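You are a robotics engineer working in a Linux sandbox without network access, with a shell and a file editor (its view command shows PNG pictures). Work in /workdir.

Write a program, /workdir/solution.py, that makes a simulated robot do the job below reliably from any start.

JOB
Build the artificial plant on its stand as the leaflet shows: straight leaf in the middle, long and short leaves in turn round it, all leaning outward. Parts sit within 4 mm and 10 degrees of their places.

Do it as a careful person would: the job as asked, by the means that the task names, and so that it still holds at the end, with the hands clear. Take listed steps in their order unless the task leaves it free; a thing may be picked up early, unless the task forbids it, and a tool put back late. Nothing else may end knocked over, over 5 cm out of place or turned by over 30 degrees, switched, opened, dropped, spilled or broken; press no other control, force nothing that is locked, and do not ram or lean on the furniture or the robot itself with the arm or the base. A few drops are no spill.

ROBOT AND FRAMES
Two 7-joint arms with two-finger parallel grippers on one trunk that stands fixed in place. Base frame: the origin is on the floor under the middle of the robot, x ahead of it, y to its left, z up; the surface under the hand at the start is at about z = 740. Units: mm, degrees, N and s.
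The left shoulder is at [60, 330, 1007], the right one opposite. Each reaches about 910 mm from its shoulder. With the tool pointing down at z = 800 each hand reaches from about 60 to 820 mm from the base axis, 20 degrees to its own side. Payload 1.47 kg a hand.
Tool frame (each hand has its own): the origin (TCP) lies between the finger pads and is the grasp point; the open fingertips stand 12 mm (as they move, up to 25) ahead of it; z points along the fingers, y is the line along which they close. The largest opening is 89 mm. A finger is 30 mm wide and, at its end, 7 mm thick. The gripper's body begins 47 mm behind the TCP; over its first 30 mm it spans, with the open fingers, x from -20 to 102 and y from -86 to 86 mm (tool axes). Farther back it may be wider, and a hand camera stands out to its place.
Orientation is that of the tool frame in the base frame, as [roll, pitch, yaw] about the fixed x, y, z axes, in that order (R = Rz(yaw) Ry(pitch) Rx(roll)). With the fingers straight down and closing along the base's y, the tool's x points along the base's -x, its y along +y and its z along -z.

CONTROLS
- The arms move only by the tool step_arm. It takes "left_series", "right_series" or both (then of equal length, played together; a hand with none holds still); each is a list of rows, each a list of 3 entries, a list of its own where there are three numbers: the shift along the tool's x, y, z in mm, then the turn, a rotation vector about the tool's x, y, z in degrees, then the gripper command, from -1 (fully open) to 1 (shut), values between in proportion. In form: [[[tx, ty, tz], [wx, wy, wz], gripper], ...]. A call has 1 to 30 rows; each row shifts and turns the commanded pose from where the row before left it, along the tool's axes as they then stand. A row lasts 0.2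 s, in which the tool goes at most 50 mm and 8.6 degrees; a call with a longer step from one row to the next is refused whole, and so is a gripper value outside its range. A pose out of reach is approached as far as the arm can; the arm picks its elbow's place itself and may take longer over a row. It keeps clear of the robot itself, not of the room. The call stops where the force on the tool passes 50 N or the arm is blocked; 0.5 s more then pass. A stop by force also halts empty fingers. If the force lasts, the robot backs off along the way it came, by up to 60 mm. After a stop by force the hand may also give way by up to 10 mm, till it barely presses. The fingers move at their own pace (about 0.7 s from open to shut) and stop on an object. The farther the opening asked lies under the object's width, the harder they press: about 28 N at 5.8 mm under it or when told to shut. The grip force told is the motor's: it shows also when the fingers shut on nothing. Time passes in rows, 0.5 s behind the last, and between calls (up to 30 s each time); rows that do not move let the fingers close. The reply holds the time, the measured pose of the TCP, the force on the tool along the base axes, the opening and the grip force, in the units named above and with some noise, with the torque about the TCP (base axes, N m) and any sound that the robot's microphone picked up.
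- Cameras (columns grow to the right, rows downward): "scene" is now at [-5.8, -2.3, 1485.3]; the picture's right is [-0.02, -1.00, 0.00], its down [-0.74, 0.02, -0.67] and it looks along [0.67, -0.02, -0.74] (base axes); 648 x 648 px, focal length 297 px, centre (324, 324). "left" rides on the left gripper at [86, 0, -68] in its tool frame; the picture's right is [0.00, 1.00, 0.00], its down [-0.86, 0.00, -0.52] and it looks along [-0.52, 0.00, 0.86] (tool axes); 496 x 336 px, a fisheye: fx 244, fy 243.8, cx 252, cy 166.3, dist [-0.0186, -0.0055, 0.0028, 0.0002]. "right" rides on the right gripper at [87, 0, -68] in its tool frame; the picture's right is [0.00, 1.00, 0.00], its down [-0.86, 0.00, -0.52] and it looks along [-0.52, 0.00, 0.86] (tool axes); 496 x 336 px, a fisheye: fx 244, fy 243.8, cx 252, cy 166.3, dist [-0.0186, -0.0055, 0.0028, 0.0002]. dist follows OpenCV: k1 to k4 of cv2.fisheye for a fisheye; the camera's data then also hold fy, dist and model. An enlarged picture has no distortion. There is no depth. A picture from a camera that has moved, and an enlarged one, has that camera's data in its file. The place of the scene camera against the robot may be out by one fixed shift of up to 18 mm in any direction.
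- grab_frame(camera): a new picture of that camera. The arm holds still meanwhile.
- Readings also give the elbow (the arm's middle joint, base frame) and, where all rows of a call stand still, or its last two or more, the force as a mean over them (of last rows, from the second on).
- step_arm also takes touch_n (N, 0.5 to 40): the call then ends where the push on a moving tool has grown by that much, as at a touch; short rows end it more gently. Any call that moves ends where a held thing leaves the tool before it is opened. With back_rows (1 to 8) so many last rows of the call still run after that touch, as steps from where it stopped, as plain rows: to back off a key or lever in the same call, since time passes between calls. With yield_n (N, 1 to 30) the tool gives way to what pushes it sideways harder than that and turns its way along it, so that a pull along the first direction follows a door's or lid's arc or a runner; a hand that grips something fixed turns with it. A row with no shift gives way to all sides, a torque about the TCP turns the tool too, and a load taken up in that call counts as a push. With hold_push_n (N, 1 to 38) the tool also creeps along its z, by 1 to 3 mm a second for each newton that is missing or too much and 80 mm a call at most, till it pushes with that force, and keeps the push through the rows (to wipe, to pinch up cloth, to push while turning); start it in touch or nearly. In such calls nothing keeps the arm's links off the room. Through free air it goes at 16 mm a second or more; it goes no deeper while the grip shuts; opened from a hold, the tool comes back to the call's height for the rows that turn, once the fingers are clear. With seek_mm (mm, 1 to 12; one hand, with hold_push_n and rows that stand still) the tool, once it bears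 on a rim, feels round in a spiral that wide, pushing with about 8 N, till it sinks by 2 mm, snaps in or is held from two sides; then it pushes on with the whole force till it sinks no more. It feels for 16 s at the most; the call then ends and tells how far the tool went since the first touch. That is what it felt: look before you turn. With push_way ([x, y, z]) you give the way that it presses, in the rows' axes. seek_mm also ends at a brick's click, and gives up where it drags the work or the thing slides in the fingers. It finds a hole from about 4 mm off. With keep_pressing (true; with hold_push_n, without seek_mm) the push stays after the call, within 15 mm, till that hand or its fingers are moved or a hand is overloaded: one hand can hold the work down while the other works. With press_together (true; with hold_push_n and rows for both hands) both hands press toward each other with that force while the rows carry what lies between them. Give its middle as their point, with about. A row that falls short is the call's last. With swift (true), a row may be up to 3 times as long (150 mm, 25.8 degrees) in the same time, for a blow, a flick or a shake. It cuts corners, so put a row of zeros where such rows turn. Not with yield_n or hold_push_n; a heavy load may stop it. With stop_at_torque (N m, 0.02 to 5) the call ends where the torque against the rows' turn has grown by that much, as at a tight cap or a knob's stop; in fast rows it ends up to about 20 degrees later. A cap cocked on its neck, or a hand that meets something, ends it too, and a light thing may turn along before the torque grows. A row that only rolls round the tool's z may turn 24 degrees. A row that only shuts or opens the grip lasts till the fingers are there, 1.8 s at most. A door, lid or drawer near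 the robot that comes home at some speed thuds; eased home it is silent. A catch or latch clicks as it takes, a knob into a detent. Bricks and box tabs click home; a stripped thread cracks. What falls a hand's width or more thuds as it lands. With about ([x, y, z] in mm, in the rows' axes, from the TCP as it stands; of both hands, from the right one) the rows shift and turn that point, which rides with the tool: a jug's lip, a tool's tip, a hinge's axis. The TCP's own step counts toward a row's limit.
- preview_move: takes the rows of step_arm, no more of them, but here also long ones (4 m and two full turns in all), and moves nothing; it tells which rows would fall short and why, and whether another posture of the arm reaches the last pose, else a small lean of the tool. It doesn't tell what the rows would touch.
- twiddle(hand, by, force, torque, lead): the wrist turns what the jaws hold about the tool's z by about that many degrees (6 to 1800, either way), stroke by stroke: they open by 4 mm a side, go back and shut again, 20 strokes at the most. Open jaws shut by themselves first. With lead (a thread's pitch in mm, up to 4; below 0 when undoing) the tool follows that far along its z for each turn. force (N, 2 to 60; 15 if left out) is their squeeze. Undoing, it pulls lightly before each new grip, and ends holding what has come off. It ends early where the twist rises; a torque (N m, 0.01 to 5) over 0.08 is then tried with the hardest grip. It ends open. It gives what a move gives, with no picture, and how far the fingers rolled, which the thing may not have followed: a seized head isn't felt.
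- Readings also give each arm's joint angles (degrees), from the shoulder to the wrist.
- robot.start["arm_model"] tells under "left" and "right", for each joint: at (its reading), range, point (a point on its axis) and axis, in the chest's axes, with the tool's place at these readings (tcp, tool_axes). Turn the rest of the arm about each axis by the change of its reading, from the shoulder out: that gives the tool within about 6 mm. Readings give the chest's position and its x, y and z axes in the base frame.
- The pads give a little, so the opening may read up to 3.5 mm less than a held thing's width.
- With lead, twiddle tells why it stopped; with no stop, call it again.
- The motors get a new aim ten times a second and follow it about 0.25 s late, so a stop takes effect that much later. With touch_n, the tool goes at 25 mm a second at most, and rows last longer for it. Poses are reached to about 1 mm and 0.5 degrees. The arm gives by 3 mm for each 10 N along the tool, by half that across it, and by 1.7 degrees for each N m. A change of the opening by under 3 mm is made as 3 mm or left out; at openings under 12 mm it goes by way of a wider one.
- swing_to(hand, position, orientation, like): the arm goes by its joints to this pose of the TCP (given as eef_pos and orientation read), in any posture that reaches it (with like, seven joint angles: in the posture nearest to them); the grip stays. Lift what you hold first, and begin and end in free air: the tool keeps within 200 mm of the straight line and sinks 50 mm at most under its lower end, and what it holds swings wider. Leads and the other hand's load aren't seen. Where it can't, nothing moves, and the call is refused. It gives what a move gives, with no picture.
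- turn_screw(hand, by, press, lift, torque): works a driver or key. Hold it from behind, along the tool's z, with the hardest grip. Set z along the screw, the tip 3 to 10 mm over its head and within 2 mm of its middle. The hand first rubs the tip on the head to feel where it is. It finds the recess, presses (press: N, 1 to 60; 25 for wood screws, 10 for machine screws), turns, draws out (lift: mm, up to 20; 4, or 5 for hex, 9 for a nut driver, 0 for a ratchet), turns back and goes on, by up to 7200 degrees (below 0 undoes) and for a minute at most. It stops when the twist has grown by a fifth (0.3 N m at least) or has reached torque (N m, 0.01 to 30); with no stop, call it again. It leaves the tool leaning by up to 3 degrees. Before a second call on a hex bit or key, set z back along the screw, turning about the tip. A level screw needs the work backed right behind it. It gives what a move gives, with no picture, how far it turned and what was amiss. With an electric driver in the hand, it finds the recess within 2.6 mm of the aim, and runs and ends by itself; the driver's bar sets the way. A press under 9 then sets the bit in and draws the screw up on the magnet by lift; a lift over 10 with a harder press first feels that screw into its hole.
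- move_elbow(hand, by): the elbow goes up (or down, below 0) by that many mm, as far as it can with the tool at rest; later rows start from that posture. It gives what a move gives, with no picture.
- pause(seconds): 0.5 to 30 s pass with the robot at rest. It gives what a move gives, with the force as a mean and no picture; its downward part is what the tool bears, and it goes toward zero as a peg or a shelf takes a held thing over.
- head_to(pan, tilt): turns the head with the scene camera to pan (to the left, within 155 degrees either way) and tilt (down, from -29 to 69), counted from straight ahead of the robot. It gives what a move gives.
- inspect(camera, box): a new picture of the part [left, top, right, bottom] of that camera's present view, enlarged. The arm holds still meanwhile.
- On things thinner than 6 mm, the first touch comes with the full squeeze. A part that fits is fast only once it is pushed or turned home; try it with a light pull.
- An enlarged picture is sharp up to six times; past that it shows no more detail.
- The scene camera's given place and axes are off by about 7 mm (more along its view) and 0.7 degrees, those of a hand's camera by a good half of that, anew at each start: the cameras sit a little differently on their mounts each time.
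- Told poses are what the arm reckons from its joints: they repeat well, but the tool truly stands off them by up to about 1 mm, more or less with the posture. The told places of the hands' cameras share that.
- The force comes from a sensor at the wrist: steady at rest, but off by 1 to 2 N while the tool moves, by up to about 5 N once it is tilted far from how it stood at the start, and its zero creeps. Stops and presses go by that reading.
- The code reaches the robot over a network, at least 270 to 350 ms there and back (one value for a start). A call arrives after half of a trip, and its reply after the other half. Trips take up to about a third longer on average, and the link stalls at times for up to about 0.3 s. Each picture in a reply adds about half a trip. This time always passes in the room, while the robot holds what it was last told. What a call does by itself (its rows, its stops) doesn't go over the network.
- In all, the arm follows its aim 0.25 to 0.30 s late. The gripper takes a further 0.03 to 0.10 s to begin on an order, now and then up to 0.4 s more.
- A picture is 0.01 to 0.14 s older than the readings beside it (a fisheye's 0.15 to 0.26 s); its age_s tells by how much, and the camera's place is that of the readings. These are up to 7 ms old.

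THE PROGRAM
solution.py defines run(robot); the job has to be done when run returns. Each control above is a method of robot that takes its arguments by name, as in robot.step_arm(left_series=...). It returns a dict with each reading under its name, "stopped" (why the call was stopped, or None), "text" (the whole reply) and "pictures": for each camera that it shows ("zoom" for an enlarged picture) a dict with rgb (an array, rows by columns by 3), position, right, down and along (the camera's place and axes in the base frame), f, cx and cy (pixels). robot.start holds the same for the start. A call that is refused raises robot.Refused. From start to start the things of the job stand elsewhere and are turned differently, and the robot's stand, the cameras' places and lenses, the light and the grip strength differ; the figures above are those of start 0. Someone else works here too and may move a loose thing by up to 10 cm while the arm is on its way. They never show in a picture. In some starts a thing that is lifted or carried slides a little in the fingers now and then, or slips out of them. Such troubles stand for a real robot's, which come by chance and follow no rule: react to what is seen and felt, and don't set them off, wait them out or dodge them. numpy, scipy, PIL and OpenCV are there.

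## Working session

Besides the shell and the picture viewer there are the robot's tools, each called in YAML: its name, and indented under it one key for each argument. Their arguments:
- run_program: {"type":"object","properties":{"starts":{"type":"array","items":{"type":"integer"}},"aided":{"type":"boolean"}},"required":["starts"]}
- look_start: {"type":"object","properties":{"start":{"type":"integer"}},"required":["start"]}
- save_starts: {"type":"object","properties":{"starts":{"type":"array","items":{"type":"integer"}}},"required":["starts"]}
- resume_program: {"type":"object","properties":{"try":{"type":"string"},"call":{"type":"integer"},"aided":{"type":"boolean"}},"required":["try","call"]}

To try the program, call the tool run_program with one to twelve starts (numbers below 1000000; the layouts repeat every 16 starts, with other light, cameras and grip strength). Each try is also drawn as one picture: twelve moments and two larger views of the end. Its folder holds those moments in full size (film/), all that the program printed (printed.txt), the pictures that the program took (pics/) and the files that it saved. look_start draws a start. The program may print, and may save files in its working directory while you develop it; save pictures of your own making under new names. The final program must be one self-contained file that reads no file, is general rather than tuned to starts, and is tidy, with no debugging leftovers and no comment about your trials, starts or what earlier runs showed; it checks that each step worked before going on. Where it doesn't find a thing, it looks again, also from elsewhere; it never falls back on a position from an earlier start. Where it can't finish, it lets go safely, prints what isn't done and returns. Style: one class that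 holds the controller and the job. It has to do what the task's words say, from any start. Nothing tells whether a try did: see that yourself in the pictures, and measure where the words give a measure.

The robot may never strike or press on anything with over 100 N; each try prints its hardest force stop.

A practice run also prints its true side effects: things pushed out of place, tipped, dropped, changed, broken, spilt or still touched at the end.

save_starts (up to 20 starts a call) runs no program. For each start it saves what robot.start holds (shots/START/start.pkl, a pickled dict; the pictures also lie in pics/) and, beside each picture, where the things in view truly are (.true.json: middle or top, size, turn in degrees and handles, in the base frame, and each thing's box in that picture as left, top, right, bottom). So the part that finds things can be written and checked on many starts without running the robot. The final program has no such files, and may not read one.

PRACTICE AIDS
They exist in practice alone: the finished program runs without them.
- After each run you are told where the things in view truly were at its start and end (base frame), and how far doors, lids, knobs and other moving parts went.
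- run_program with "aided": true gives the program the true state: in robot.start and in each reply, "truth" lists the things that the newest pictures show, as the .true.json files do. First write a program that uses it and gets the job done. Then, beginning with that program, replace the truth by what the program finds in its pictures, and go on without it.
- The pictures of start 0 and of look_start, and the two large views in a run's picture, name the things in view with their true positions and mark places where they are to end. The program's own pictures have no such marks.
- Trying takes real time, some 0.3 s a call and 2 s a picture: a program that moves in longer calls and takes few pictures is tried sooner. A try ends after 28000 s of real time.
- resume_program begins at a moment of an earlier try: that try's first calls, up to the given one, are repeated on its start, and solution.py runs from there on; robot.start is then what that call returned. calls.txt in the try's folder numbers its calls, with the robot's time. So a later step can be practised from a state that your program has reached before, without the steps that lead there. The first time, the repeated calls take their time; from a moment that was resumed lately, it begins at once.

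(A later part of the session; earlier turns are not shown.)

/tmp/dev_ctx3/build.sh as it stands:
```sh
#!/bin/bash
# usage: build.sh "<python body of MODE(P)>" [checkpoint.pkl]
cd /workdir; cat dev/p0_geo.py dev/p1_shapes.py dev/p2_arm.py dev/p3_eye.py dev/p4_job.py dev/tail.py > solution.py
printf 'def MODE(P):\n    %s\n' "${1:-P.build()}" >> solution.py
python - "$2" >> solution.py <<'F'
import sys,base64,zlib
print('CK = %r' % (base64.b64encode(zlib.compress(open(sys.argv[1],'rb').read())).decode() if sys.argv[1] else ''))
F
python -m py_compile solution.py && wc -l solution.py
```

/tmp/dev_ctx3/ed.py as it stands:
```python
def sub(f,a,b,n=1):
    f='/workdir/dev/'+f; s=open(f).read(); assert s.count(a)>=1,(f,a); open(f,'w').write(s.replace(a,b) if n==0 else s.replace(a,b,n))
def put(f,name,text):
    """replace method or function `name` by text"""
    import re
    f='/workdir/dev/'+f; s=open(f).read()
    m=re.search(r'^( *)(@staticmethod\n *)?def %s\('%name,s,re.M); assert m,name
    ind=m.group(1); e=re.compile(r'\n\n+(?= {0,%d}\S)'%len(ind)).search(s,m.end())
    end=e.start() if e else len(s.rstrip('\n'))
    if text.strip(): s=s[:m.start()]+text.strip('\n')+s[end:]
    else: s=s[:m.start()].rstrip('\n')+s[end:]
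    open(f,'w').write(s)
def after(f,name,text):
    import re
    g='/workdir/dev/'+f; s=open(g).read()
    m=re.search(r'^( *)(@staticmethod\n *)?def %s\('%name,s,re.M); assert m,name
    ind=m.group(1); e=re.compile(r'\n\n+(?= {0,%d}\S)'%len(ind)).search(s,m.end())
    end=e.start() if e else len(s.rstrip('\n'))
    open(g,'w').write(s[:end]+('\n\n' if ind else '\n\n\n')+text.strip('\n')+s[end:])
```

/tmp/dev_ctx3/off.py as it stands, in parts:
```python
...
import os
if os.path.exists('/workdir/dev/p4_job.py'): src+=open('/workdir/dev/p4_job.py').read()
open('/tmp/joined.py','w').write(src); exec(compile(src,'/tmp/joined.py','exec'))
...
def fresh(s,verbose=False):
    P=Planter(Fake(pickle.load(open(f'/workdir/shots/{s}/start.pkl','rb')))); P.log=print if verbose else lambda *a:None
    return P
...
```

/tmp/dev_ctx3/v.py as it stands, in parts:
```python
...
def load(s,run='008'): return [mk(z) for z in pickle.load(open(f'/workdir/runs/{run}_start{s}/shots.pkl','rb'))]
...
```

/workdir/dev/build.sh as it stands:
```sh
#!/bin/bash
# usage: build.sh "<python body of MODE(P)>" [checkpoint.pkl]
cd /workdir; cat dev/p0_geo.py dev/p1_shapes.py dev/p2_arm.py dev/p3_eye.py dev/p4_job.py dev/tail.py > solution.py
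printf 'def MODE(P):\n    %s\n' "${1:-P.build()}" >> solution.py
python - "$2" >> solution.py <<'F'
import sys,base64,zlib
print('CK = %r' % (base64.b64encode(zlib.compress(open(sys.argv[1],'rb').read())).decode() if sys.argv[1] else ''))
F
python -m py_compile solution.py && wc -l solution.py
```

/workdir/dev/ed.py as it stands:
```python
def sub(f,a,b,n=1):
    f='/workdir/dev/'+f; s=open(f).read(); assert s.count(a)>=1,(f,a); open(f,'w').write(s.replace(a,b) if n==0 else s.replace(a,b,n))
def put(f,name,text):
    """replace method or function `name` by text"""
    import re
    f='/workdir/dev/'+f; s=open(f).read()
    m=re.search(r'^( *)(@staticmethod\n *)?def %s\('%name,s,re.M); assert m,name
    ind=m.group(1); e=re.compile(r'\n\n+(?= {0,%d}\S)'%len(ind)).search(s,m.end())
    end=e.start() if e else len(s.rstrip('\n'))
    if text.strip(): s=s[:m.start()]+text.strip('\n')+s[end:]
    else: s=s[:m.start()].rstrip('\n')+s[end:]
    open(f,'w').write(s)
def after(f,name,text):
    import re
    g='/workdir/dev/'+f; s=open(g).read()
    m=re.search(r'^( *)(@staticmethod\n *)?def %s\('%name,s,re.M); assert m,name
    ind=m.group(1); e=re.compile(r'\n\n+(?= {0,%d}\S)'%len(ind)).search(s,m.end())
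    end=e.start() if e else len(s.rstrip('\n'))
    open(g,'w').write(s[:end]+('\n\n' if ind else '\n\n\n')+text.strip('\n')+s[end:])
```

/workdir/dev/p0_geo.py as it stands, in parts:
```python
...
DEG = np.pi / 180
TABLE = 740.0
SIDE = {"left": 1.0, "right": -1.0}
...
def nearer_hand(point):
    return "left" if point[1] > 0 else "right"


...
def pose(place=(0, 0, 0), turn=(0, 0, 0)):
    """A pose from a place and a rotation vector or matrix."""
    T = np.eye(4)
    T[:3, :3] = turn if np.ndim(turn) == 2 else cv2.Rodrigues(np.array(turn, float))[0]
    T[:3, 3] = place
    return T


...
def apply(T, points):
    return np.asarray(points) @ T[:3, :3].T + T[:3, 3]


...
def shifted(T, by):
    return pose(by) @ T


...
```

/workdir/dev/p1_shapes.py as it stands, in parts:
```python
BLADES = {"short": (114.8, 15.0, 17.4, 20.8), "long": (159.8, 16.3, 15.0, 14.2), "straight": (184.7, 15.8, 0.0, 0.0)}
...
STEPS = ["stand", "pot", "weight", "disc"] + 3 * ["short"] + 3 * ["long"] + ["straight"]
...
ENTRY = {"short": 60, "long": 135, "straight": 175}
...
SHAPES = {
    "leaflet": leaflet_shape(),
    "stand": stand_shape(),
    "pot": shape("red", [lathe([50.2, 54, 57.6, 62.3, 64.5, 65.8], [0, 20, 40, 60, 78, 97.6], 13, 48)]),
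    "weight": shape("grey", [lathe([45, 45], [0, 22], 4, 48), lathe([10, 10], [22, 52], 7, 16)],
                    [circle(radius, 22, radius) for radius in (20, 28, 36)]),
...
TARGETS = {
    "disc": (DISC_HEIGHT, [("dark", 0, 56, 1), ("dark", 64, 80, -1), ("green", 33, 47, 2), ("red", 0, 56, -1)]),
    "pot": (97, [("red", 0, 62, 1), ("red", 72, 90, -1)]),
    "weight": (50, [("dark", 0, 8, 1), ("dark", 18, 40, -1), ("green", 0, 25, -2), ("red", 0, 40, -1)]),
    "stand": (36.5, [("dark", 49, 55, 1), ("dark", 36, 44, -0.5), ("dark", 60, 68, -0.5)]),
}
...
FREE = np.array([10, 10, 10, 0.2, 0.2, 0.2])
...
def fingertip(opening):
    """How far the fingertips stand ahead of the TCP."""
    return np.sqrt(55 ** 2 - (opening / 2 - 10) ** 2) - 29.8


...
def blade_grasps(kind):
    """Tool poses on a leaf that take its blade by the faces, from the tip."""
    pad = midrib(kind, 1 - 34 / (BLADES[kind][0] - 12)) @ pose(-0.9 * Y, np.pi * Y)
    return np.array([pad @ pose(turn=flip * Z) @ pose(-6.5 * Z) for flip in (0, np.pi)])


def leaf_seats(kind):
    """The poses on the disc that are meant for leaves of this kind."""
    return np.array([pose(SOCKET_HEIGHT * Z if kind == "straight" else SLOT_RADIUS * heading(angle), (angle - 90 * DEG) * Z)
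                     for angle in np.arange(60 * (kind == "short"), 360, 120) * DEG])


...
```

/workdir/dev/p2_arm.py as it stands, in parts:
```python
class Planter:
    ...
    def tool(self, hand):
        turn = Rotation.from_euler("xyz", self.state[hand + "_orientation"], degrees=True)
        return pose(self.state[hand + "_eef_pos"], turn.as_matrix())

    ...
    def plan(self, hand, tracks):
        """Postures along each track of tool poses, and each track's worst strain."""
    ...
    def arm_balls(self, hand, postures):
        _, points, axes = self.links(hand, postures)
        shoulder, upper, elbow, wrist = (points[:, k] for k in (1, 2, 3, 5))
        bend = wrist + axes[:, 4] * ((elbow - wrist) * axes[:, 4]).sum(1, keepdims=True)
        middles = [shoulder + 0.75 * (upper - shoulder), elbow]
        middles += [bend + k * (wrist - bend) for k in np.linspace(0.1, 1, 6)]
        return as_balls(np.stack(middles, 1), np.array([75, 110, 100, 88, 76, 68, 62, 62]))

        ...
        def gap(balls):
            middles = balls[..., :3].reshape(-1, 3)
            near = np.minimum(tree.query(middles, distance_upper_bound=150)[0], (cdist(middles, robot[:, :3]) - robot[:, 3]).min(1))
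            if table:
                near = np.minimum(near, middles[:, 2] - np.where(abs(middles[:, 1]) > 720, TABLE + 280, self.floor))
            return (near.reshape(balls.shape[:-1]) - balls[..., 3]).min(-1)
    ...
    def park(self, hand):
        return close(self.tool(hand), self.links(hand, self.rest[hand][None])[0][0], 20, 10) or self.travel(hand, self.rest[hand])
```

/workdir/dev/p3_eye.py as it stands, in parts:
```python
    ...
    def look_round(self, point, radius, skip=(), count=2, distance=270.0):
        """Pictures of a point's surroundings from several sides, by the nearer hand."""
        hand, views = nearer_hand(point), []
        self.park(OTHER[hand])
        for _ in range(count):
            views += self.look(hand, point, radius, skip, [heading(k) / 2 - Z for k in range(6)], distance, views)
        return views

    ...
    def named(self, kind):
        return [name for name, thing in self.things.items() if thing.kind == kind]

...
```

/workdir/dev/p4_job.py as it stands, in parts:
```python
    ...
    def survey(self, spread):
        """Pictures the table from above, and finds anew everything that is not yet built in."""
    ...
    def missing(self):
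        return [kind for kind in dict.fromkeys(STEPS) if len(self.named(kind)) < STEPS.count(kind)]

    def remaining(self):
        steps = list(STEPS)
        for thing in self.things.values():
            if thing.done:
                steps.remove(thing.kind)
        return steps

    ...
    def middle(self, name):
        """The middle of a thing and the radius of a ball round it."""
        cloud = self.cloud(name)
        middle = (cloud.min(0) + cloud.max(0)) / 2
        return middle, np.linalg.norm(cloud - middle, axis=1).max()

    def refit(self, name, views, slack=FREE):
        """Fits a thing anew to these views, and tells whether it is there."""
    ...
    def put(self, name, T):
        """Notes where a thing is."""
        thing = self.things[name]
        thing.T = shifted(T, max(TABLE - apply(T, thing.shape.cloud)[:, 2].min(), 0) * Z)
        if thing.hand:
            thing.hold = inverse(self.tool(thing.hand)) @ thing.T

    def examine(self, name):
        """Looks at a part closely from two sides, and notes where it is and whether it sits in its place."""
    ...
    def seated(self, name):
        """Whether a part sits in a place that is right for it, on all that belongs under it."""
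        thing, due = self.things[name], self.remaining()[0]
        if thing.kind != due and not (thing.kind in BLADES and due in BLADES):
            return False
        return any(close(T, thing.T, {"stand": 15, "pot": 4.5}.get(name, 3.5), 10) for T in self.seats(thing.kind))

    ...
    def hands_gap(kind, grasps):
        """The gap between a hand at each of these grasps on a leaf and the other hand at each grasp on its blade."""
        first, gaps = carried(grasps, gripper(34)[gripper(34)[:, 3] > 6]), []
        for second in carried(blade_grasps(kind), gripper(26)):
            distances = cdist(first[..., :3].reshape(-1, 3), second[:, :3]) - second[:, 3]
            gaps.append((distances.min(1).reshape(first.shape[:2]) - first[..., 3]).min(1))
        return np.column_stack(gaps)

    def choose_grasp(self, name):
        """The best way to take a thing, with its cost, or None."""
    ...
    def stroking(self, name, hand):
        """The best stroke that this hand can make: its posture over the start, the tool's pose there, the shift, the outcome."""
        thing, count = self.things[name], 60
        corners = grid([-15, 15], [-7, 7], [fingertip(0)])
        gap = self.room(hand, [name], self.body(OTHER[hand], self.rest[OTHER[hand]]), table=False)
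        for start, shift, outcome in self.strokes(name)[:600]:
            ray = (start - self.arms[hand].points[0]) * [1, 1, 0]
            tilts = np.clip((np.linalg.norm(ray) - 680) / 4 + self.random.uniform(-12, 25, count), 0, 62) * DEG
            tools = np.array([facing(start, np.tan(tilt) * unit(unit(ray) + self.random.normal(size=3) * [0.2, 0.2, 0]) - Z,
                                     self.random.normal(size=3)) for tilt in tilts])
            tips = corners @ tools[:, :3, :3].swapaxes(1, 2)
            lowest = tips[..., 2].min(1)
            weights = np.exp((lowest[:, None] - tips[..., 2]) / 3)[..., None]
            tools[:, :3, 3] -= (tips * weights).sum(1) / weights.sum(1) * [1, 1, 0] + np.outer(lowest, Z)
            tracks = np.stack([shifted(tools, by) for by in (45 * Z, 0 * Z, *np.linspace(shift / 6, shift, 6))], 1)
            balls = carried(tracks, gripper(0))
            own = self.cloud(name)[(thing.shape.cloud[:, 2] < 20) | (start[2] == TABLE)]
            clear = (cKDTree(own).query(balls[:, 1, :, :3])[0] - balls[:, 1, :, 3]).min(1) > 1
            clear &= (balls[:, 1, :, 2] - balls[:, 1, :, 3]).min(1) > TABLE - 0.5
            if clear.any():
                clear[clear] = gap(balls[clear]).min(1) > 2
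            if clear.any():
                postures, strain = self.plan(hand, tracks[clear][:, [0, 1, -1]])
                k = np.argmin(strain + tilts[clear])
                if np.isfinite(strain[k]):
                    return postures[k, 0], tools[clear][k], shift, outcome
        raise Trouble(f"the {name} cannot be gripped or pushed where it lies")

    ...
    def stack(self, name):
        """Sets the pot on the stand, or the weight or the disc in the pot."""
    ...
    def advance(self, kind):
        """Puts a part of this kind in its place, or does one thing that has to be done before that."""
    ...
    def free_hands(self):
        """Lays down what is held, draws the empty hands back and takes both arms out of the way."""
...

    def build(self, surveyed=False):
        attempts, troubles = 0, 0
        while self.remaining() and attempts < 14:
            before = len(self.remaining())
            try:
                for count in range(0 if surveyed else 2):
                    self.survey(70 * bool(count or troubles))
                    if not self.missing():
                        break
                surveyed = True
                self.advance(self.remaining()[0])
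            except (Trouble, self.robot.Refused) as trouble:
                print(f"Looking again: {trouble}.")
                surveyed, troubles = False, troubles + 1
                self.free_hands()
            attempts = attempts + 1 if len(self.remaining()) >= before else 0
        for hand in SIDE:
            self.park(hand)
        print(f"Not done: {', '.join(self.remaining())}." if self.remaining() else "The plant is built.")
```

```bash
cd /workdir; export OMP_NUM_THREADS=1 OPENBLAS_NUM_THREADS=1; cat > /tmp/e.py <<'F'
exec(open('/workdir/dev/ed.py').read())
f='p4_job.py'
after(f,'advance','''
    def review(self):
        """Looks at the finished plant once more, and takes back the leaves that no longer sit right."""
        views = self.look_round(apply(self.things["disc"].T, 60 * Z), 140, list(self.things), 3, 300)
        for name in [name for kind in BLADES for name in self.named(kind)]:
            thing = self.things[name]
            thing.done, before = False, thing.T
            thing.done = self.refit(name, views, FREE / 2) and self.seated(name)
            if not thing.done:
                thing.T = before
                self.examine(name)
''')
put(f,'build','''
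    def build(self, surveyed=False):
        fewest, attempts, troubled = len(STEPS), 0, False
        while self.remaining() and attempts < 14:
            try:
                for count in range(0 if surveyed else 2):
                    self.survey(70 * (count > 0 or troubled))
                    if not self.missing():
                        break
                surveyed = True
                self.advance(self.remaining()[0])
                if not self.remaining():
                    self.review()
            except (Trouble, self.robot.Refused) as trouble:
                print(f"Looking again: {trouble}.")
                surveyed, troubled = False, True
                self.free_hands()
            attempts = 0 if len(self.remaining()) < fewest else attempts + 1
            fewest = min(fewest, len(self.remaining()))
        for hand in SIDE:
            self.park(hand)
        print(f"Not done: {', '.join(self.remaining())}." if self.remaining() else "The plant is built.")
''')
F
python /tmp/e.py; cat > /tmp/t3.py <<'F'
exec(open('/tmp/plan.py').read().split("if __name__")[0])
P=fresh(0)
for x,y in((330,0),(350,0),(400,0),(350,40),(420,-40)):
  o=[]
  for kind in BLADES:
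    for hand in SIDE:
      best=[]
      for yaw in (0,30,60,90):
        tools=(pose([x,y,868],yaw*DEG*Z)@leaf_seats(kind))[:,None]@blade_grasps(kind)
        tools=tools.reshape(-1,4,4)
        s=P.plan(hand,np.stack([shifted(tools,ENTRY[kind]*Z),tools,tools@pose(-55*Z)],1))[1].reshape(3,2).min(1)
        best.append(s.max() if kind!='straight' else s.min())
      o.append(f"{kind[:2]}{hand[0]} {max(best):.1f}")
  print(x,y,o)
ims=[]
for s in map(int,sys.argv[1].split(',')):
    P=fresh(s); P.things,P.inset=pickle.load(open(f'/tmp/things{s}.pkl','rb')); P.floor=TABLE
    for t in P.things.values(): t.shape=SHAPES.get(t.kind,t.shape)
    for k in TARGETS: P.things.pop(k,None)
    for n,t in list(P.things.items()):
        if t.kind in BLADES:
            for k in range(5):
                t0=time.time(); g=P.choose_grasp(n)
                if g:
                    if k or g.cost>4: print(s,n,'grasp after',k,'cost %.1f'%g.cost,g.opening,'gap %.0f'%P.hands_gap(t.kind,g.pose[None]).max())
                    break
                try: q,tool,shift,out=P.stroking(n,nearer_hand(P.middle(n)[0]))
                except Trouble as e: print(s,e); break
                print(s,n,'collar',t.T[:3,3],'axis',t.T[:3,2],'| tip',apply(tool,fingertip(0)*Z),'shift',shift[:2],'z',tool[:3,2],'->',out[:3,3],out[:3,2],'%.0fs'%(time.time()-t0)); t.T=out
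F
python /tmp/t3.py 0,1,2,3,7,10,12
```

```text
330 0 ['shl 1.8', 'shr 1.8', 'lol 0.7', 'lor 0.7', 'stl 0.2', 'str 0.2']
350 0 ['shl 1.6', 'shr 1.6', 'lol 0.6', 'lor 0.6', 'stl 0.2', 'str 0.2']
400 0 ['shl 1.3', 'shr 1.3', 'lol 1.6', 'lor 1.6', 'stl 0.3', 'str 0.3']
350 40 ['shl 1.9', 'shr 1.4', 'lol 0.8', 'lor 1.4', 'stl 0.2', 'str 0.3']
420 -40 ['shl inf', 'shr 1.4', 'lol inf', 'lor 0.9', 'stl 0.7', 'str 0.2']
0 straight leaf 1 collar [ 942.9 -425.9  755.6] axis [-0.5 -0.9 -0. ] | tip [ 912.1 -571.7  752.8] shift [-46.5  99.7] z [ 0.7 -0.3 -0.6] -> [ 965.4 -444.4  755.6] [-1. -0. -0.] 25s
0 straight leaf 1 collar [ 965.4 -444.4  755.6] axis [-1. -0. -0.] | tip [ 940.4 -421.5  752.7] shift [-40.3 -44.4] z [ 0.8  0.  -0.6] -> [ 928.8 -468.8  755.6] [-0.9 -0.4 -0. ] 6s
0 straight leaf 1 grasp after 2 cost 4.6 29.0 gap 37
0 short leaf 1 collar [921.9 259.7 752.6] axis [-0.  -0.9 -0.4] | tip [931.9 231.6 756.6] shift [-60.7 148. ] z [ 0.7 -0.1 -0.7] -> [858.2 404.7 752.6] [ 0.2 -0.9 -0.4] 18s
0 short leaf 1 collar [858.2 404.7 752.6] axis [ 0.2 -0.9 -0.4] | tip [891.3 376.5 746.3] shift [-49.9   3.1] z [ 0.5 -0.  -0.9] -> [803.4 395.4 752.6] [ 0.6 -0.7 -0.4] 1s
0 short leaf 1 grasp after 2 cost 1.1 29.0 gap 32
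0 long leaf 2 grasp after 0 cost 4.9 21.0 gap 76
1 straight leaf 1 grasp after 0 cost 5.0 21.0 gap 61
1 short leaf 3 collar [819.6 330.4 751.4] axis [-0.1 -0.9 -0.3] | tip [808.8 198.  746.9] shift [ 57.6 138.5] z [ 0.4  0.1 -0.9] -> [796.1 424.9 751.4] [ 0.6 -0.7 -0.3] 1s
1 short leaf 3 grasp after 1 cost 0.9 29.0 gap 32
2 long leaf 1 collar [ 778.3 -285.3  748.4] axis [0.  1.  0.1] | tip [ 786.  -237.8  753. ] shift [ 16.4 -57.7] z [ 0.2  0.  -1. ] -> [ 791.9 -329.9  748.4] [-0.   1.   0.1] 8s
2 long leaf 1 grasp after 1 cost 2.1 29.0 gap 36
2 short leaf 3 grasp after 0 cost 4.9 37.0 gap 19
3 short leaf 1 grasp after 0 cost 10.4 21.0 gap -11
3 short leaf 2 collar [709.7 250.2 754.2] axis [-0.3  0.9 -0.3] | tip [700.9 281.1 747.5] shift [-15.4 -58. ] z [ 0.  0. -1.] -> [693.2 195.5 754.2] [-0.1  0.9 -0.3] 2s
3 short leaf 2 grasp after 1 cost 0.3 29.0 gap 45
7 short leaf 1 collar [872.1 426.7 751.6] axis [ 0.  -0.9 -0.3] | tip [903.5 413.5 748.9] shift [-58.5 -13.2] z [ 0.5 -0.1 -0.8] -> [812.2 402.  751.6] [ 0.7 -0.6 -0.3] 1s
7 short leaf 1 grasp after 1 cost 1.3 29.0 gap 32
7 long leaf 3 grasp after 0 cost 4.8 37.0 gap 24
10 short leaf 3 grasp after 0 cost 5.1 37.0 gap 19
12 long leaf 2 grasp after 0 cost 5.6 21.0 gap 48
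12 short leaf 2 grasp after 0 cost 4.7 37.0 gap 20
12 short leaf 3 grasp after 0 cost 4.7 37.0 gap 20
```

```bash
cd /workdir; export OMP_NUM_THREADS=1 OPENBLAS_NUM_THREADS=1; dev/build.sh 'P.survey(0); P.site=P.choose_site(); P.log("missing",P.missing())
    for n in [n for n,t in P.things.items() if t.kind in BLADES and not P.choose_grasp(n)]:
        for k in range(4):
            try:
                T=P.things[n].T; P.examine(n); P.log("STATE",n,"collar",P.things[n].T[:3,3],"axis",P.things[n].T[:3,2]*100,"expected",T[:3,3],T[:3,2]*100)
                g=P.choose_grasp(n)
                if g: P.take(n,g); P.set_aside(n); P.examine(n); break
                P.push(n)
            except Trouble: P.free_hands(); P.survey(70)'
```

```text
1571 solution.py
```

run_program:
  starts: [0,1,3,7]

```text
start 0: the program ran to its end; ended at 688 s after 266 calls; force stops 0; side effects: none; picture: runs/016_start0/film.png
truly, at the start (base frame, mm): three-legged plant stand middle [705.0, -63.0, 774.0], turned -90.0 degrees; clay pot middle [679.0, 103.0, 789.0], turned 15.0 degrees; cement weight middle [525.0, 340.0, 766.0], turned -4.0 degrees; pebble disc middle [537.0, -179.0, 761.0], turned 92.0 degrees; long leaf middle [713.0, -238.0, 748.0], turned -25.0 degrees; short leaf middle [664.0, 306.0, 751.0], turned 99.0 degrees; long leaf middle [681.0, -372.0, 746.0], turned -32.0 degrees; short leaf middle [919.0, 213.0, 751.0], turned 178.0 degrees; long leaf middle [759.0, -462.0, 748.0], turned -108.0 degrees; short leaf middle [487.0, 29.0, 751.0], turned 87.0 degrees; straight leaf middle [900.0, -493.0, 745.0], turned -32.0 degrees
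truly, at the end (base frame, mm): three-legged plant stand middle [705.0, -63.0, 774.0], turned -90.0 degrees; clay pot middle [679.0, 103.0, 789.0], turned 15.0 degrees; cement weight middle [525.0, 340.0, 766.0], turned -4.0 degrees; pebble disc middle [537.0, -179.0, 761.0], turned 92.0 degrees; long leaf middle [713.0, -238.0, 748.0], turned -25.0 degrees; short leaf middle [542.0, 450.0, 751.0], turned 103.0 degrees; long leaf middle [680.0, -372.0, 746.0], turned -33.0 degrees; short leaf middle [930.0, 173.0, 751.0], turned -110.0 degrees; long leaf middle [689.0, -452.0, 746.0], turned 94.0 degrees; short leaf middle [487.0, 29.0, 751.0], turned 87.0 degrees; straight leaf middle [441.0, -406.0, 745.0], turned -43.0 degrees; short leaf rack middle [805.0, 185.0, 754.0], turned -90.0 degrees

start 1: the program ran to its end; ended at 283 s after 111 calls; force stops 0; side effects: none; picture: runs/016_start1/film.png
truly, at the start (base frame, mm): three-legged plant stand middle [647.0, 0.0, 774.0], turned -90.0 degrees; clay pot middle [494.0, 178.0, 789.0], turned -73.0 degrees; cement weight middle [424.0, 344.0, 766.0], turned 175.0 degrees; pebble disc middle [526.0, -216.0, 761.0], turned 160.0 degrees; long leaf middle [726.0, -113.0, 748.0], turned 81.0 degrees; short leaf middle [671.0, 345.0, 751.0], turned -34.0 degrees; long leaf middle [596.0, -226.0, 760.0], turned -60.0 degrees; short leaf middle [811.0, 281.0, 751.0], turned 172.0 degrees; long leaf middle [494.0, -324.0, 746.0], turned -113.0 degrees; short leaf middle [778.0, 85.0, 751.0], turned -166.0 degrees; straight leaf middle [743.0, -429.0, 745.0], turned -89.0 degrees; short leaf rack middle [757.0, 261.0, 754.0], turned -99.0 degrees
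truly, at the end (base frame, mm): three-legged plant stand middle [647.0, 0.0, 774.0], turned -90.0 degrees; clay pot middle [494.0, 178.0, 789.0], turned -73.0 degrees; cement weight middle [424.0, 344.0, 766.0], turned 175.0 degrees; pebble disc middle [526.0, -216.0, 761.0], turned 160.0 degrees; long leaf middle [726.0, -113.0, 748.0], turned 81.0 degrees; short leaf middle [671.0, 345.0, 751.0], turned -34.0 degrees; long leaf middle [596.0, -226.0, 760.0], turned -60.0 degrees; short leaf middle [625.0, 450.0, 751.0], turned -146.0 degrees; long leaf middle [494.0, -324.0, 746.0], turned -113.0 degrees; short leaf middle [778.0, 85.0, 751.0], turned -166.0 degrees; straight leaf middle [743.0, -429.0, 745.0], turned -89.0 degrees; short leaf rack middle [757.0, 261.0, 754.0], turned -99.0 degrees

start 3: the program ran to its end; ended at 393 s after 153 calls; force stops 0; side effects: none; picture: runs/016_start3/film.png
truly, at the start (base frame, mm): three-legged plant stand middle [514.0, 121.0, 774.0], turned -82.0 degrees; clay pot middle [562.0, 318.0, 789.0], turned 20.0 degrees; cement weight middle [650.0, 546.0, 766.0], turned 70.0 degrees; pebble disc middle [433.0, -81.0, 761.0], turned 167.0 degrees; long leaf middle [647.0, -133.0, 748.0], turned -26.0 degrees; short leaf middle [898.0, 415.0, 751.0], turned 49.0 degrees; long leaf middle [738.0, -222.0, 766.0], turned -88.0 degrees; short leaf middle [698.0, 296.0, 751.0], turned 16.0 degrees; long leaf middle [633.0, -384.0, 746.0], turned -9.0 degrees; short leaf middle [709.0, 74.0, 751.0], turned 132.0 degrees; straight leaf middle [554.0, -323.0, 745.0], turned 117.0 degrees
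truly, at the end (base frame, mm): three-legged plant stand middle [514.0, 121.0, 774.0], turned -82.0 degrees; clay pot middle [562.0, 318.0, 789.0], turned 20.0 degrees; cement weight middle [650.0, 546.0, 766.0], turned 70.0 degrees; pebble disc middle [433.0, -81.0, 761.0], turned 167.0 degrees; long leaf middle [647.0, -133.0, 748.0], turned -26.0 degrees; short leaf middle [463.0, 447.0, 753.0], turned -48.0 degrees; long leaf middle [738.0, -222.0, 766.0], turned -88.0 degrees; short leaf middle [539.0, 445.0, 751.0], turned 53.0 degrees; long leaf middle [633.0, -384.0, 746.0], turned -9.0 degrees; short leaf middle [709.0, 74.0, 751.0], turned 132.0 degrees; straight leaf middle [554.0, -323.0, 745.0], turned 117.0 degrees; short leaf rack middle [738.0, 329.0, 754.0], turned -78.0 degrees

start 7: the program ran to its end; ended at 258 s after 97 calls; force stops 0; side effects: none; picture: runs/016_start7/film.png
truly, at the start (base frame, mm): three-legged plant stand middle [709.0, 43.0, 774.0], turned 88.0 degrees; clay pot middle [488.0, 130.0, 789.0], turned -106.0 degrees; cement weight middle [541.0, 385.0, 766.0], turned -68.0 degrees; pebble disc middle [462.0, -66.0, 761.0], turned -77.0 degrees; long leaf middle [740.0, -188.0, 836.0], turned 90.0 degrees; short leaf middle [871.0, 377.0, 751.0], turned -178.0 degrees; long leaf middle [512.0, -275.0, 748.0], turned -26.0 degrees; short leaf middle [739.0, 201.0, 751.0], turned 148.0 degrees; long leaf middle [650.0, -382.0, 748.0], turned -173.0 degrees; short leaf middle [669.0, -211.0, 751.0], turned -15.0 degrees; straight leaf middle [758.0, -329.0, 770.0], turned 94.0 degrees; long leaf rack middle [725.0, -270.0, 754.0], turned -90.0 degrees
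truly, at the end (base frame, mm): three-legged plant stand middle [709.0, 43.0, 774.0], turned 88.0 degrees; clay pot middle [488.0, 130.0, 789.0], turned -106.0 degrees; cement weight middle [541.0, 385.0, 766.0], turned -68.0 degrees; pebble disc middle [462.0, -66.0, 761.0], turned -77.0 degrees; long leaf middle [740.0, -188.0, 836.0], turned 90.0 degrees; short leaf middle [567.0, 229.0, 751.0], turned -155.0 degrees; long leaf middle [512.0, -275.0, 748.0], turned -26.0 degrees; short leaf middle [739.0, 201.0, 751.0], turned 148.0 degrees; long leaf middle [650.0, -382.0, 748.0], turned -173.0 degrees; short leaf middle [669.0, -211.0, 751.0], turned -15.0 degrees; straight leaf middle [758.0, -329.0, 770.0], turned 94.0 degrees; short leaf rack middle [701.0, 293.0, 754.0], turned -103.0 degrees
```

```bash
cd /workdir; for s in 0 1 3 7; do echo "--- $s"; dev/lg 016_start$s | grep -v "^refit\|^leaflet\|^pot \|^stand \|^disc \|^calib\|^above" | cut -c1-150 | awk '!/^leaf 0.56 0/ || $NF<0.56'; done
```

```text
--- 0
== survey [0] @ 0
weight [0.49 0.08 0.06 0.05 0.09 0.13 0.09 0.11 0.18 0.13 0.10 0.10]
leaf 0.56 0 12325 1745 [ 693. -308. 756.] [0.2 1. 0. ] 5 long 0.23
leaf 0.56 0 10580 1361 [915. 206. 755.] [0. 1. 0.1] 5 short 0.52
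leaf 0.56 0 7797 1058 [ 723. -255. 750.] [0.2 1. 0. ] 5 long 0.19
leaf 0.56 0 6739 1063 [484. 29. 751.] [ 1. -0.1 0. ] 4 short 0.53
leaf 0.56 0 5676 1013 [901. 195. 775.] [-0. -1. -0.1] 5 short 0.47
leaf 0.56 0 4663 712 [ 663. -396. 766.] [0.5 0.8 0.3] 5 short 0.39
leaf 0.56 0 3951 429 [ 699. -255. 755.] [-0.3 -0.9 -0.1] 5 long 0.55
leaf 0.56 0 3522 242 [928. 243. 746.] [0. 1. 0.1] 5 short 0.32
leaf 0.56 0 3280 553 [888. 188. 795.] [0.1 1. 0. ] 5 short 0.48
leaf 0.56 2 10903 2006 [ 706. -279. 755.] [ 0.3 1. -0. ] 5 long 0.64
leaf 0.56 2 8626 1439 [ 681. -378. 753.] [-0.6 -0.8 0. ] 5 long 0.63
leaf 0.56 2 6487 1458 [915. 206. 755.] [ 0.1 1. -0.1] 5 short 0.53
leaf 0.56 2 5029 1053 [484. 29. 751.] [ 1. -0.1 0. ] 5 short 0.54
leaf 0.56 2 3976 1008 [901. 202. 776.] [ 0.2 1. -0.1] 5 short 0.61
leaf 0.56 2 2352 595 [ 759. -456. 903.] [-0.4 0.1 0.9] 4 straight 0.00
leaf 0.42 0 3405 1058 [484. 29. 751.] [ 1. -0.1 0. ] 5 short 0.54
missing []
STATE straight leaf 1 collar [ 943.3 -425.7 749.5] axis [-52.2 -85.2 -4.9] expected [ 944.8 -426.6 749.3] [-52. -85.3 -4.8]
== push [straight leaf 1] @ 97
push straight leaf 1 [ 906.1 -537.4 767.2] [-47. 64.7 -0. ] [ 0.7 -0.3 -0.6] [ 15.4 -13.3 0. ] [-15. 78.7 0. 40.7 -33.3 9.6 80.4]
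leaf 0.56 0 4105 1197 [ 872. -426. 754.] [-0.6 -0.8 0. ] 2 long 0.45
leaf 0.56 0 2908 918 [ 862. -422. 774.] [0.7 0.7 0. ] 2 short 0.40
leaf 0.56 0 1990 843 [ 843. -422. 809.] [-0. 0.2 1. ] 2 short 0.19
leaf 0.56 0 1147 514 [ 858. -419. 798.] [-0.6 -0.8 -0. ] 2 short 0.36
leaf 0.56 0 633 90 [ 799. -503. 752.] [0.9 0.4 0. ] 2 short 0.20
leaf 0.56 0 543 73 [ 860. -431. 748.] [0.2 1. 0.1] 2 short 0.40
leaf 0.56 0 470 222 [ 848. -416. 821.] [-0.7 -0.7 -0.1] 2 long 0.33
leaf 0.56 0 248 49 [ 797. -454. 759.] [ 0.8 -0.3 -0.5] 1 short 0.41
leaf 0.56 0 199 46 [ 850. -427. 785.] [-0.9 -0.5 -0.1] 2 long 0.48
leaf 0.56 0 153 63 [ 813. -433. 854.] [0.2 0.6 0.8] 2 straight 0.23
leaf 0.56 0 90 8 [ 880. -436. 744.] [0.6 0.8 0. ] 2 short 0.40
leaf 0.56 0 82 7 [ 773. -457. 750.] [-0.1 -0.9 -0.3] 0 None 0
leaf 0.56 2 4105 1231 [ 871. -424. 753.] [-0.7 -0.8 0. ] 4 straight 0.68
STATE straight leaf 1 collar [ 909.2 -384.2 748.4] axis [-68.1 -73.2 -4.2] expected [ 958.7 -439. 749.5] [-99.4 -9.3 -4.9]
== push [straight leaf 1] @ 116
push straight leaf 1 [ 918.9 -347.3 763.6] [-18.3 -88.1 -0. ] [ 0.7 -0. -0.7] [-23.2 -60.5 0. ] [-1.2 74.7 0. 44.7 2.3 16.4 79.6]
leaf 0.56 0 1078 837 [ 841. -452. 752.] [-1. -0. 0.] 2 straight 0.55
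leaf 0.56 0 241 65 [ 754. -457. 758.] [-1. -0.1 -0.1] 0 None 0
leaf 0.56 0 176 121 [ 784. -515. 888.] [ 1. -0. 0.1] 2 short 0.23
leaf 0.56 0 55 8 [ 818. -441. 745.] [ 1. 0. -0.2] 1 straight 0.51
leaf 0.56 0 47 23 [ 828. -393. 874.] [0.3 0.4 0.8] 2 short 0.18
leaf 0.56 2 1078 845 [ 840. -452. 752.] [-1. 0. 0.] 4 straight 0.50
leaf 0.56 2 233 39 [ 711. -460. 753.] [0.9 0.1 0.4] 1 short 0.32
leaf 0.56 2 194 26 [ 824. -455. 768.] [-1. 0. -0.] 3 straight 0.55
leaf 0.56 2 168 125 [ 785. -516. 888.] [ 1. -0.1 0.1] 4 long 0.13
leaf 0.56 2 43 4 [ 822. -465. 745.] [ 0.9 0. -0.3] 2 straight 0.57
STATE straight leaf 1 collar [ 884.3 -450. 749.6] axis [-99.7 -5.3 -4.9] expected [ 886. -444.7 748.4] [-97.8 -20.5 -4.2]
grasp straight leaf 1 right 2.52 29.00 [ 0.5 -0.1 -0.8] [ -8.3 55. 0. 72.1 1.2 19.5 -14. ]
== set_aside [straight leaf 1] @ 146
STATE short leaf 2 collar [922.3 260.3 751.6] axis [ -4.7 -94.3 -32.9] expected [922.8 259.9 751.7] [ -4.2 -94. -33.9]
== push [short leaf 2] @ 164
push short leaf 2 [926.1 308.2 768.7] [ -63.3 -113.5 -0. ] [ 0.7 0. -0.7] [-24.5 -75.9 0. ] [ 1.4 77.1 0. 40.5 -13.3 16.8 -1.5]
STATE short leaf 2 collar [895.2 172.6 753.1] axis [ 90.7 -23.1 -35.3] expected [897.7 184.4 751.6] [ 84.1 -43. -32.9]
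grasp short leaf 2 left 3.02 29.00 [ 0.6 -0.2 -0.8] [ 10.7 59.5 0. 68.4 9.5 13. -12.3]
== set_aside [short leaf 2] @ 189
TROUBLE the short leaf 2 was not brought to its place
== free_hands [] @ 190
== survey [70] @ 195
weight [0.12 0.44 0.04 0.10 0.10 0.09 0.13 0.11 0.21 0.08 0.14 0.15]
leaf 0.56 0 2061 967 [484. 30. 750.] [ 1. -0.1 0. ] 4 short 0.54
leaf 0.56 0 1094 139 [ 940. -134. 766.] [-0.9 -0.1 0.4] 0 None 0
leaf 0.56 0 955 125 [ 950. -125. 791.] [ 0.8 0.3 -0.6] 0 None 0
leaf 0.56 0 830 52 [ 540. -178. 770.] [0.1 0.1 1. ] 5 short -0.80
leaf 0.56 0 778 32 [ 934. -131. 752.] [ 0.6 -0.8 -0.3] 0 None 0
leaf 0.56 0 746 47 [ 570. -158. 764.] [-0.5 0.8 0.1] 5 short 0.01
leaf 0.56 2 2061 978 [483. 30. 751.] [ 1. -0.1 0. ] 5 short 0.48
leaf 0.56 2 1083 162 [ 937. -133. 773.] [-0.6 0.1 0.8] 2 short 0.38
leaf 0.56 2 921 83 [ 962. -128. 782.] [ 0.7 0.2 -0.7] 1 long 0.34
leaf 0.56 2 838 52 [ 540. -178. 770.] [0.1 0.1 1. ] 5 short 0.02
leaf 0.56 2 786 43 [ 923. -135. 764.] [-0.5 -0.4 0.8] 0 None 0
leaf 0.56 2 743 43 [ 569. -157. 763.] [-0.5 0.8 0.2] 5 short 0.02
leaf 0.42 0 2061 972 [483. 30. 750.] [ 1. -0.1 0. ] 5 short 0.48
STATE short leaf 2 collar [712.3 312.3 751.9] axis [-92.6 -15.4 -34.5] expected [713.6 312.7 751.7] [-92.8 -15.7 -33.8]
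grasp short leaf 2 left 0.54 29.00 [ 0. -0. -1.] [ 1.3 43.4 0. 76.7 0.7 59.6 10.2]
== set_aside [short leaf 2] @ 255
real 393.97 cpu 114.04 sim 687.10 calls 266
--- 1
== survey [0] @ 0
weight [0.51 0.10 0.05 0.09 0.04 0.04 0.04 0.12 0.05 0.04]
missing []
STATE short leaf 3 collar [818.7 330.5 751.7] axis [-14.1 -93.1 -33.7] expected [819. 330. 752.1] [-13.8 -92.7 -34.9]
== push [short leaf 3] @ 66
push short leaf 3 [799.7 199.3 769. ] [ 54.5 150.4 0. ] [ 0.4 -0.2 -0.9] [-25.3 118.8 0. ] [ 9. 50.7 0. 76.4 15.2 28.8 3.6]
leaf 0.56 0 2284 1076 [815. 308. 756.] [0.2 1. 0.1] 2 short 0.28
leaf 0.56 0 1208 777 [805. 307. 779.] [-0.3 -0.9 -0.2] 2 short 0.30
STATE short leaf 3 collar [824.5 340.2 752.8] axis [-25.6 -90.5 -34. ] expected [793.4 449.3 751.7] [ 54. -77.1 -33.7]
== push [short leaf 3] @ 79
push short leaf 3 [816.7 391.7 768.2] [ 40.4 -91.5 0. ] [ 0.4 -0. -0.9] [ 29.9 -63.2 0. ] [-5.2 52.7 0. 72.9 7.3 30.2 38.7]
STATE short leaf 3 collar [856.4 265. 751.9] axis [-63.1 -69.5 -34.4] expected [854.4 277.1 752.8] [-93.4 -11.2 -34. ]
grasp short leaf 3 left 2.43 29.00 [ 0.3 -0.1 -0.9] [ 4. 59.4 0. 54.9 3. 47.5 45.9]
== set_aside [short leaf 3] @ 100
real 160.09 cpu 32.61 sim 282.30 calls 111
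--- 3
== survey [0] @ 0
weight [0.48 0.10 0.11 0.09 0.05 0.07 0.06 0.07 0.10 0.05 0.14 0.06]
leaf 0.56 0 14228 2087 [ 734. -219. 770.] [ 1. 0. -0.1] 5 long 0.51
leaf 0.56 0 6245 567 [ 725. -227. 763.] [1. 0. 0.3] 5 long 0.51
leaf 0.56 0 5678 565 [ 725. -216. 788.] [ 1. 0.1 -0. ] 5 long 0.51
leaf 0.56 0 5113 989 [ 540. -415. 918.] [-0.3 0.6 0.7] 3 long 0.09
leaf 0.56 0 4124 123 [ 733. -232. 770.] [-1. -0.1 0.3] 5 long 0.51
leaf 0.56 0 4001 544 [ 549. -244. 908.] [-0.3 -0. 1. ] 2 long 0.08
leaf 0.56 2 8332 2087 [ 734. -221. 767.] [ 1. 0. -0.] 5 long 0.57
missing []
STATE short leaf 1 collar [709.7 249.5 751.7] axis [-25.6 90.7 -33.5] expected [709.6 249. 752.5] [-25.6 90. -35.4]
== push [short leaf 1] @ 69
push short leaf 1 [700.9 280.5 769.1] [-15.9 -57.9 -0. ] [ 0. -0. -1.] [-16.9 -54.6 0. ] [ 4.4 43.1 0. 80.4 0. 56.5 1.4]
STATE short leaf 1 collar [705.3 201. 751.8] axis [-54.8 76.3 -34.3] expected [692.8 195. 751.7] [-14.4 93.1 -33.5]
grasp short leaf 1 left 0.50 29.00 [ 0.1 -0.1 -1. ] [ 8.8 37.9 0. 88.7 9.5 46.4 -51.5]
== set_aside [short leaf 1] @ 89
STATE short leaf 2 collar [933.2 382.8 751.8] axis [-70.8 61.7 -34.4] expected [934.9 383.2 751.7] [-71.4 61.4 -33.5]
== push [short leaf 2] @ 106
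push short leaf 2 [921.4 414.1 765.8] [-60. 1. -0.] [ 0.9 -0.1 -0.5] [-51.6 3.2 0. ] [ -3. 78. 0. 39.6 85.2 8.5 -54.6]
STATE short leaf 2 collar [933.2 383. 751.8] axis [-70.7 61.7 -34.5] expected [881.6 386. 751.8] [-80.5 48.3 -34.4]
== push [short leaf 2] @ 119
push short leaf 2 [923.5 412.3 765. ] [-70. -1.5 -0. ] [ 0.9 -0.2 -0.5] [-59.2 0.9 0. ] [ -4.6 78.2 0. 39.2 81.8 14.3 -91.6]
STATE short leaf 2 collar [898.9 379.6 751.8] axis [-69.6 63.2 -34.2] expected [874. 383.9 751.8] [-80.1 48.9 -34.5]
grasp short leaf 2 left 7.84 29.00 [ 0.6 -0.6 -0.5] [ -17.1 67.6 0. 55.9 76.7 50.4 -109.8]
== set_aside [short leaf 2] @ 141
real 223.76 cpu 53.29 sim 392.80 calls 153
--- 7
== survey [0] @ 0
weight [0.12 0.10 0.09 0.10 0.10 0.09 0.09 0.07 0.56 0.09 0.11 0.06]
leaf 0.56 0 17628 1766 [ 651. -337. 752.] [ 0.1 1. -0. ] 5 long 0.29
leaf 0.56 0 6033 1469 [ 658. -246. 761.] [ 0.2 1. -0.1] 5 short 0.29
missing []
STATE short leaf 1 collar [868.9 426.5 751.8] axis [ 3.6 -93.8 -34.4] expected [869.9 426.1 751.7] [ 3.7 -94.1 -33.6]
== push [short leaf 1] @ 67
push short leaf 1 [887.5 414.7 769.1] [-59.6 -7.2 -0. ] [ 0.5 0.1 -0.9] [-59.7 -20.3 0. ] [ -5.1 71.3 0. 42.2 -8. 35.6 -25. ]
STATE short leaf 1 collar [808.5 417.7 751.9] axis [ 35.2 -87. -34.7] expected [809.3 406.3 751.8] [ 76.9 -53.9 -34.4]
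grasp short leaf 1 left 1.01 29.00 [ 0.2 0.1 -1. ] [ -5.4 52.9 0. 64.4 -4.7 49.6 -75.8]
== set_aside [short leaf 1] @ 86
real 150.11 cpu 34.26 sim 257.40 calls 97
```

```bash
cd /workdir; dev/lg 016_start0 all | sed -n '/STATE short leaf 2 collar \[895/,/survey \[70\]/p' | cut -c1-200; dev/lg 016_start0 | sed -n '/survey \[70\]/,/STATE/p' | grep "^leaf 0.56 0" | head -8; dev/lg 016_start3 all | sed -n '/@ 106/,/STATE/p' | cut -c1-170 | head -14
```

```text
STATE short leaf 2 collar [895.2 172.6 753.1] axis [ 90.7 -23.1 -35.3] expected [897.7 184.4 751.6] [ 84.1 -43. -32.9]
grasp short leaf 2 left 3.02 29.00 [ 0.6 -0.2 -0.8] [ 10.7 59.5 0. 68.4 9.5 13. -12.3]
 #181 step l 1 [823.2 108.8 912. ] [ 11 52 16 63 -54 43 0] w 28.9 F [ 0.4 0. -0.1] 
 #182 step l 7 [807.7 35.7 931.4] [ 6 53 28 63 -39 37 1] w 28.9 F [ 0.5 0.6 -0.9] off 0.82 0.12 
 #183 step l 9 [858.1 182.1 817.3] [ -5 63 22 66 -36 16 15] w 28.9 F [1. 0.6 0. ] off 0.50 0.39 
 #184 swin l 0 [857.6 181.7 817.4] [ 10 60 0 68 9 13 -12] w 28.9 F [ 0.5 0.6 -0.6] 
 #185 shot 59 left
refit short leaf 2 1 0.60 [0.2 0.5 0. ] 0.17
 #186 step l 1 [873.7 178.8 799.1] [ 10 66 0 60 8 15 -11] w 28.9 F [ 0.5 0.2 -0.4] off 1.07 0.51 
 #187 step l 15 T [894.3 173.8 771.4] [ 10 78 0 42 7 21 -10] w 28.9 F [ 0.8 0.2 -0.7] off 0.78 0.22 
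 #188 step l 1 [894.4 173.8 771.7] [ 10 78 0 42 7 21 -10] w 14.8 F [ 0.7 0.2 -0.5] 
 #189 step l 4 [893.7 173.3 816.5] [ 11 71 0 47 7 23 -10] w 4.8 F [ 0.9 0.3 -0.3] off 1.11 0.28 
== set_aside [short leaf 2] @ 189
 #190 step l 13 [893.8 173.3 816.3] [ 11 71 0 47 7 23 -10] w 0.0 F [ 0.8 0.4 -0.7] stopped in row 1 (left hand): the held thing left the tool; the commanded pose is now the measured one off 329.54 68.
TROUBLE the short leaf 2 was not brought to its place
== free_hands [] @ 190
 #191 step l 1 [893.8 173.3 816.3] [ 11 71 0 47 7 23 -10] w 16.0 F [ 0.7 0.2 -0.3] 
 #192 step l 4 [862.6 181.8 854.6] [ 10 57 1 67 8 17 -11] w 16.0 F [ 0.5 -0.1 -1. ] off 0.74 0.10 
 #193 step l 30 [ 330. 501.5 1148.8] [-16 -29 -11 113 -5 95 -26] w 16.0 F [ 0.3 0. -0.5] off 1.92 0.22 
 #194 step r 1 [ 330.1 -500.8 1149.9] [-30 -28 -1 113 0 95 -32] w 46.4 F [0. 0. 0.2] 
 #195 step r 1 [ 330.1 -500.8 1149.9] [-30 -28 -1 113 0 95 -32] w 46.4 F [ 0.3 -0.1 0.2] off 0.00 0.00 
== survey [70] @ 195
leaf 0.56 0 15818 1903 [ 439. -407. 752.] [ 0.7 0.7 -0. ] 3 straight 0.63
leaf 0.56 0 11245 1820 [ 711. -237. 754.] [-0.4 -0.9 0. ] 5 long 0.62
leaf 0.56 0 8813 1594 [ 680. -381. 752.] [-0.5 -0.9 -0. ] 5 long 0.68
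leaf 0.56 0 6363 1284 [932. 170. 752.] [ 0.9 -0.3 -0.1] 5 short 0.61
leaf 0.56 0 4911 1329 [ 693. -453. 752.] [ 1. 0.1 -0. ] 5 long 0.68
leaf 0.56 0 3412 1250 [662. 304. 753.] [1. 0.2 0. ] 5 short 0.68
leaf 0.56 0 2061 967 [484. 30. 750.] [ 1. -0.1 0. ] 4 short 0.54
leaf 0.56 0 1094 139 [ 940. -134. 766.] [-0.9 -0.1 0.4] 0 None 0
== push [short leaf 2] @ 106
push short leaf 2 [921.4 414.1 765.8] [-60. 1. -0.] [ 0.9 -0.1 -0.5] [-51.6 3.2 0. ] [ -3. 78. 0. 39.6 85.2 8.5 -54.6]
 #107 step l 1 [823.3 431.6 924.4] [-6 46 -6 67 18 42 7] w 0.0 F [ 0. -0.2 -0.1] 
 #108 step l 12 [921. 414.7 811.6] [-17 79 33 48 33 -4 -33] w 0.0 F [-0.1 -0.3 -0.2] off 1.04 0.10 
 #109 swin l 0 [921.3 414.2 811.2] [ -3 78 -1 40 85 9 -54] w 0.0 F [ 0. -0.2 -0.3] 
 #110 step l 1 [921.3 413.9 809.8] [ -3 78 0 39 86 8 -56] w 0.0 F [ 0.1 -0.2 -0.1] off 1.02 0.32 
 #111 step l 3 [921.9 414. 782.4] [ -3 84 0 33 85 9 -54] w 0.0 F [ 0.3 -0.2 0.2] off 1.71 0.43 
 #112 step l 20 T [930.5 414.4 793.8] [ -3 88 -1 26 83 9 -52] w 0.0 F [ 0.3 -0.4 -1.1] stopped in row 20 (left hand): the arm was blocked (forearm on something outside); 
 #113 step l 20 [871.3 414.9 770.6] [ -15 70 18 55 130 7 -118] w 0.0 F [ 2.8 -0.4 4.4] off 23.22 0.59 SHORT
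 #114 step l 4 [870.8 416.3 811.4] [ -16 65 19 59 128 6 -115] w 0.0 F [ 0. -0.3 -0.5] off 4.46 0.45 
 #115 step l 1 [870.9 416.1 811.7] [ -16 65 19 59 128 6 -115] w 39.9 F [ 0. -0.2 -0.4] 
 #116 step l 15 [759.8 492.5 937.7] [-17 38 -5 77 43 51 -32] w 39.9 F [ 0.4 -0.1 -0.2] off 0.86 0.22 
 #117 shot 39 left
 #118 step l 18 [786.7 371.8 939.6] [ 5 40 -10 72 1 50 -59] w 39.9 F [ 0.4 -0.1 -0.2] off 0.52 0.37 
```

```bash
cd /workdir; cat > /tmp/e.py <<'F'
exec(open('/workdir/dev/ed.py').read())
f='p4_job.py'
sub(f,'''                k = np.argmin(strain + tilts[clear])
''','''                strain[np.min([gap(self.arm_balls(hand, postures[:, k])) for k in (1, 2)], 0) < 5] = np.inf
                k = np.argmin(strain + tilts[clear])
''')
F
python /tmp/e.py; dev/build.sh
```

```text
1564 solution.py
```

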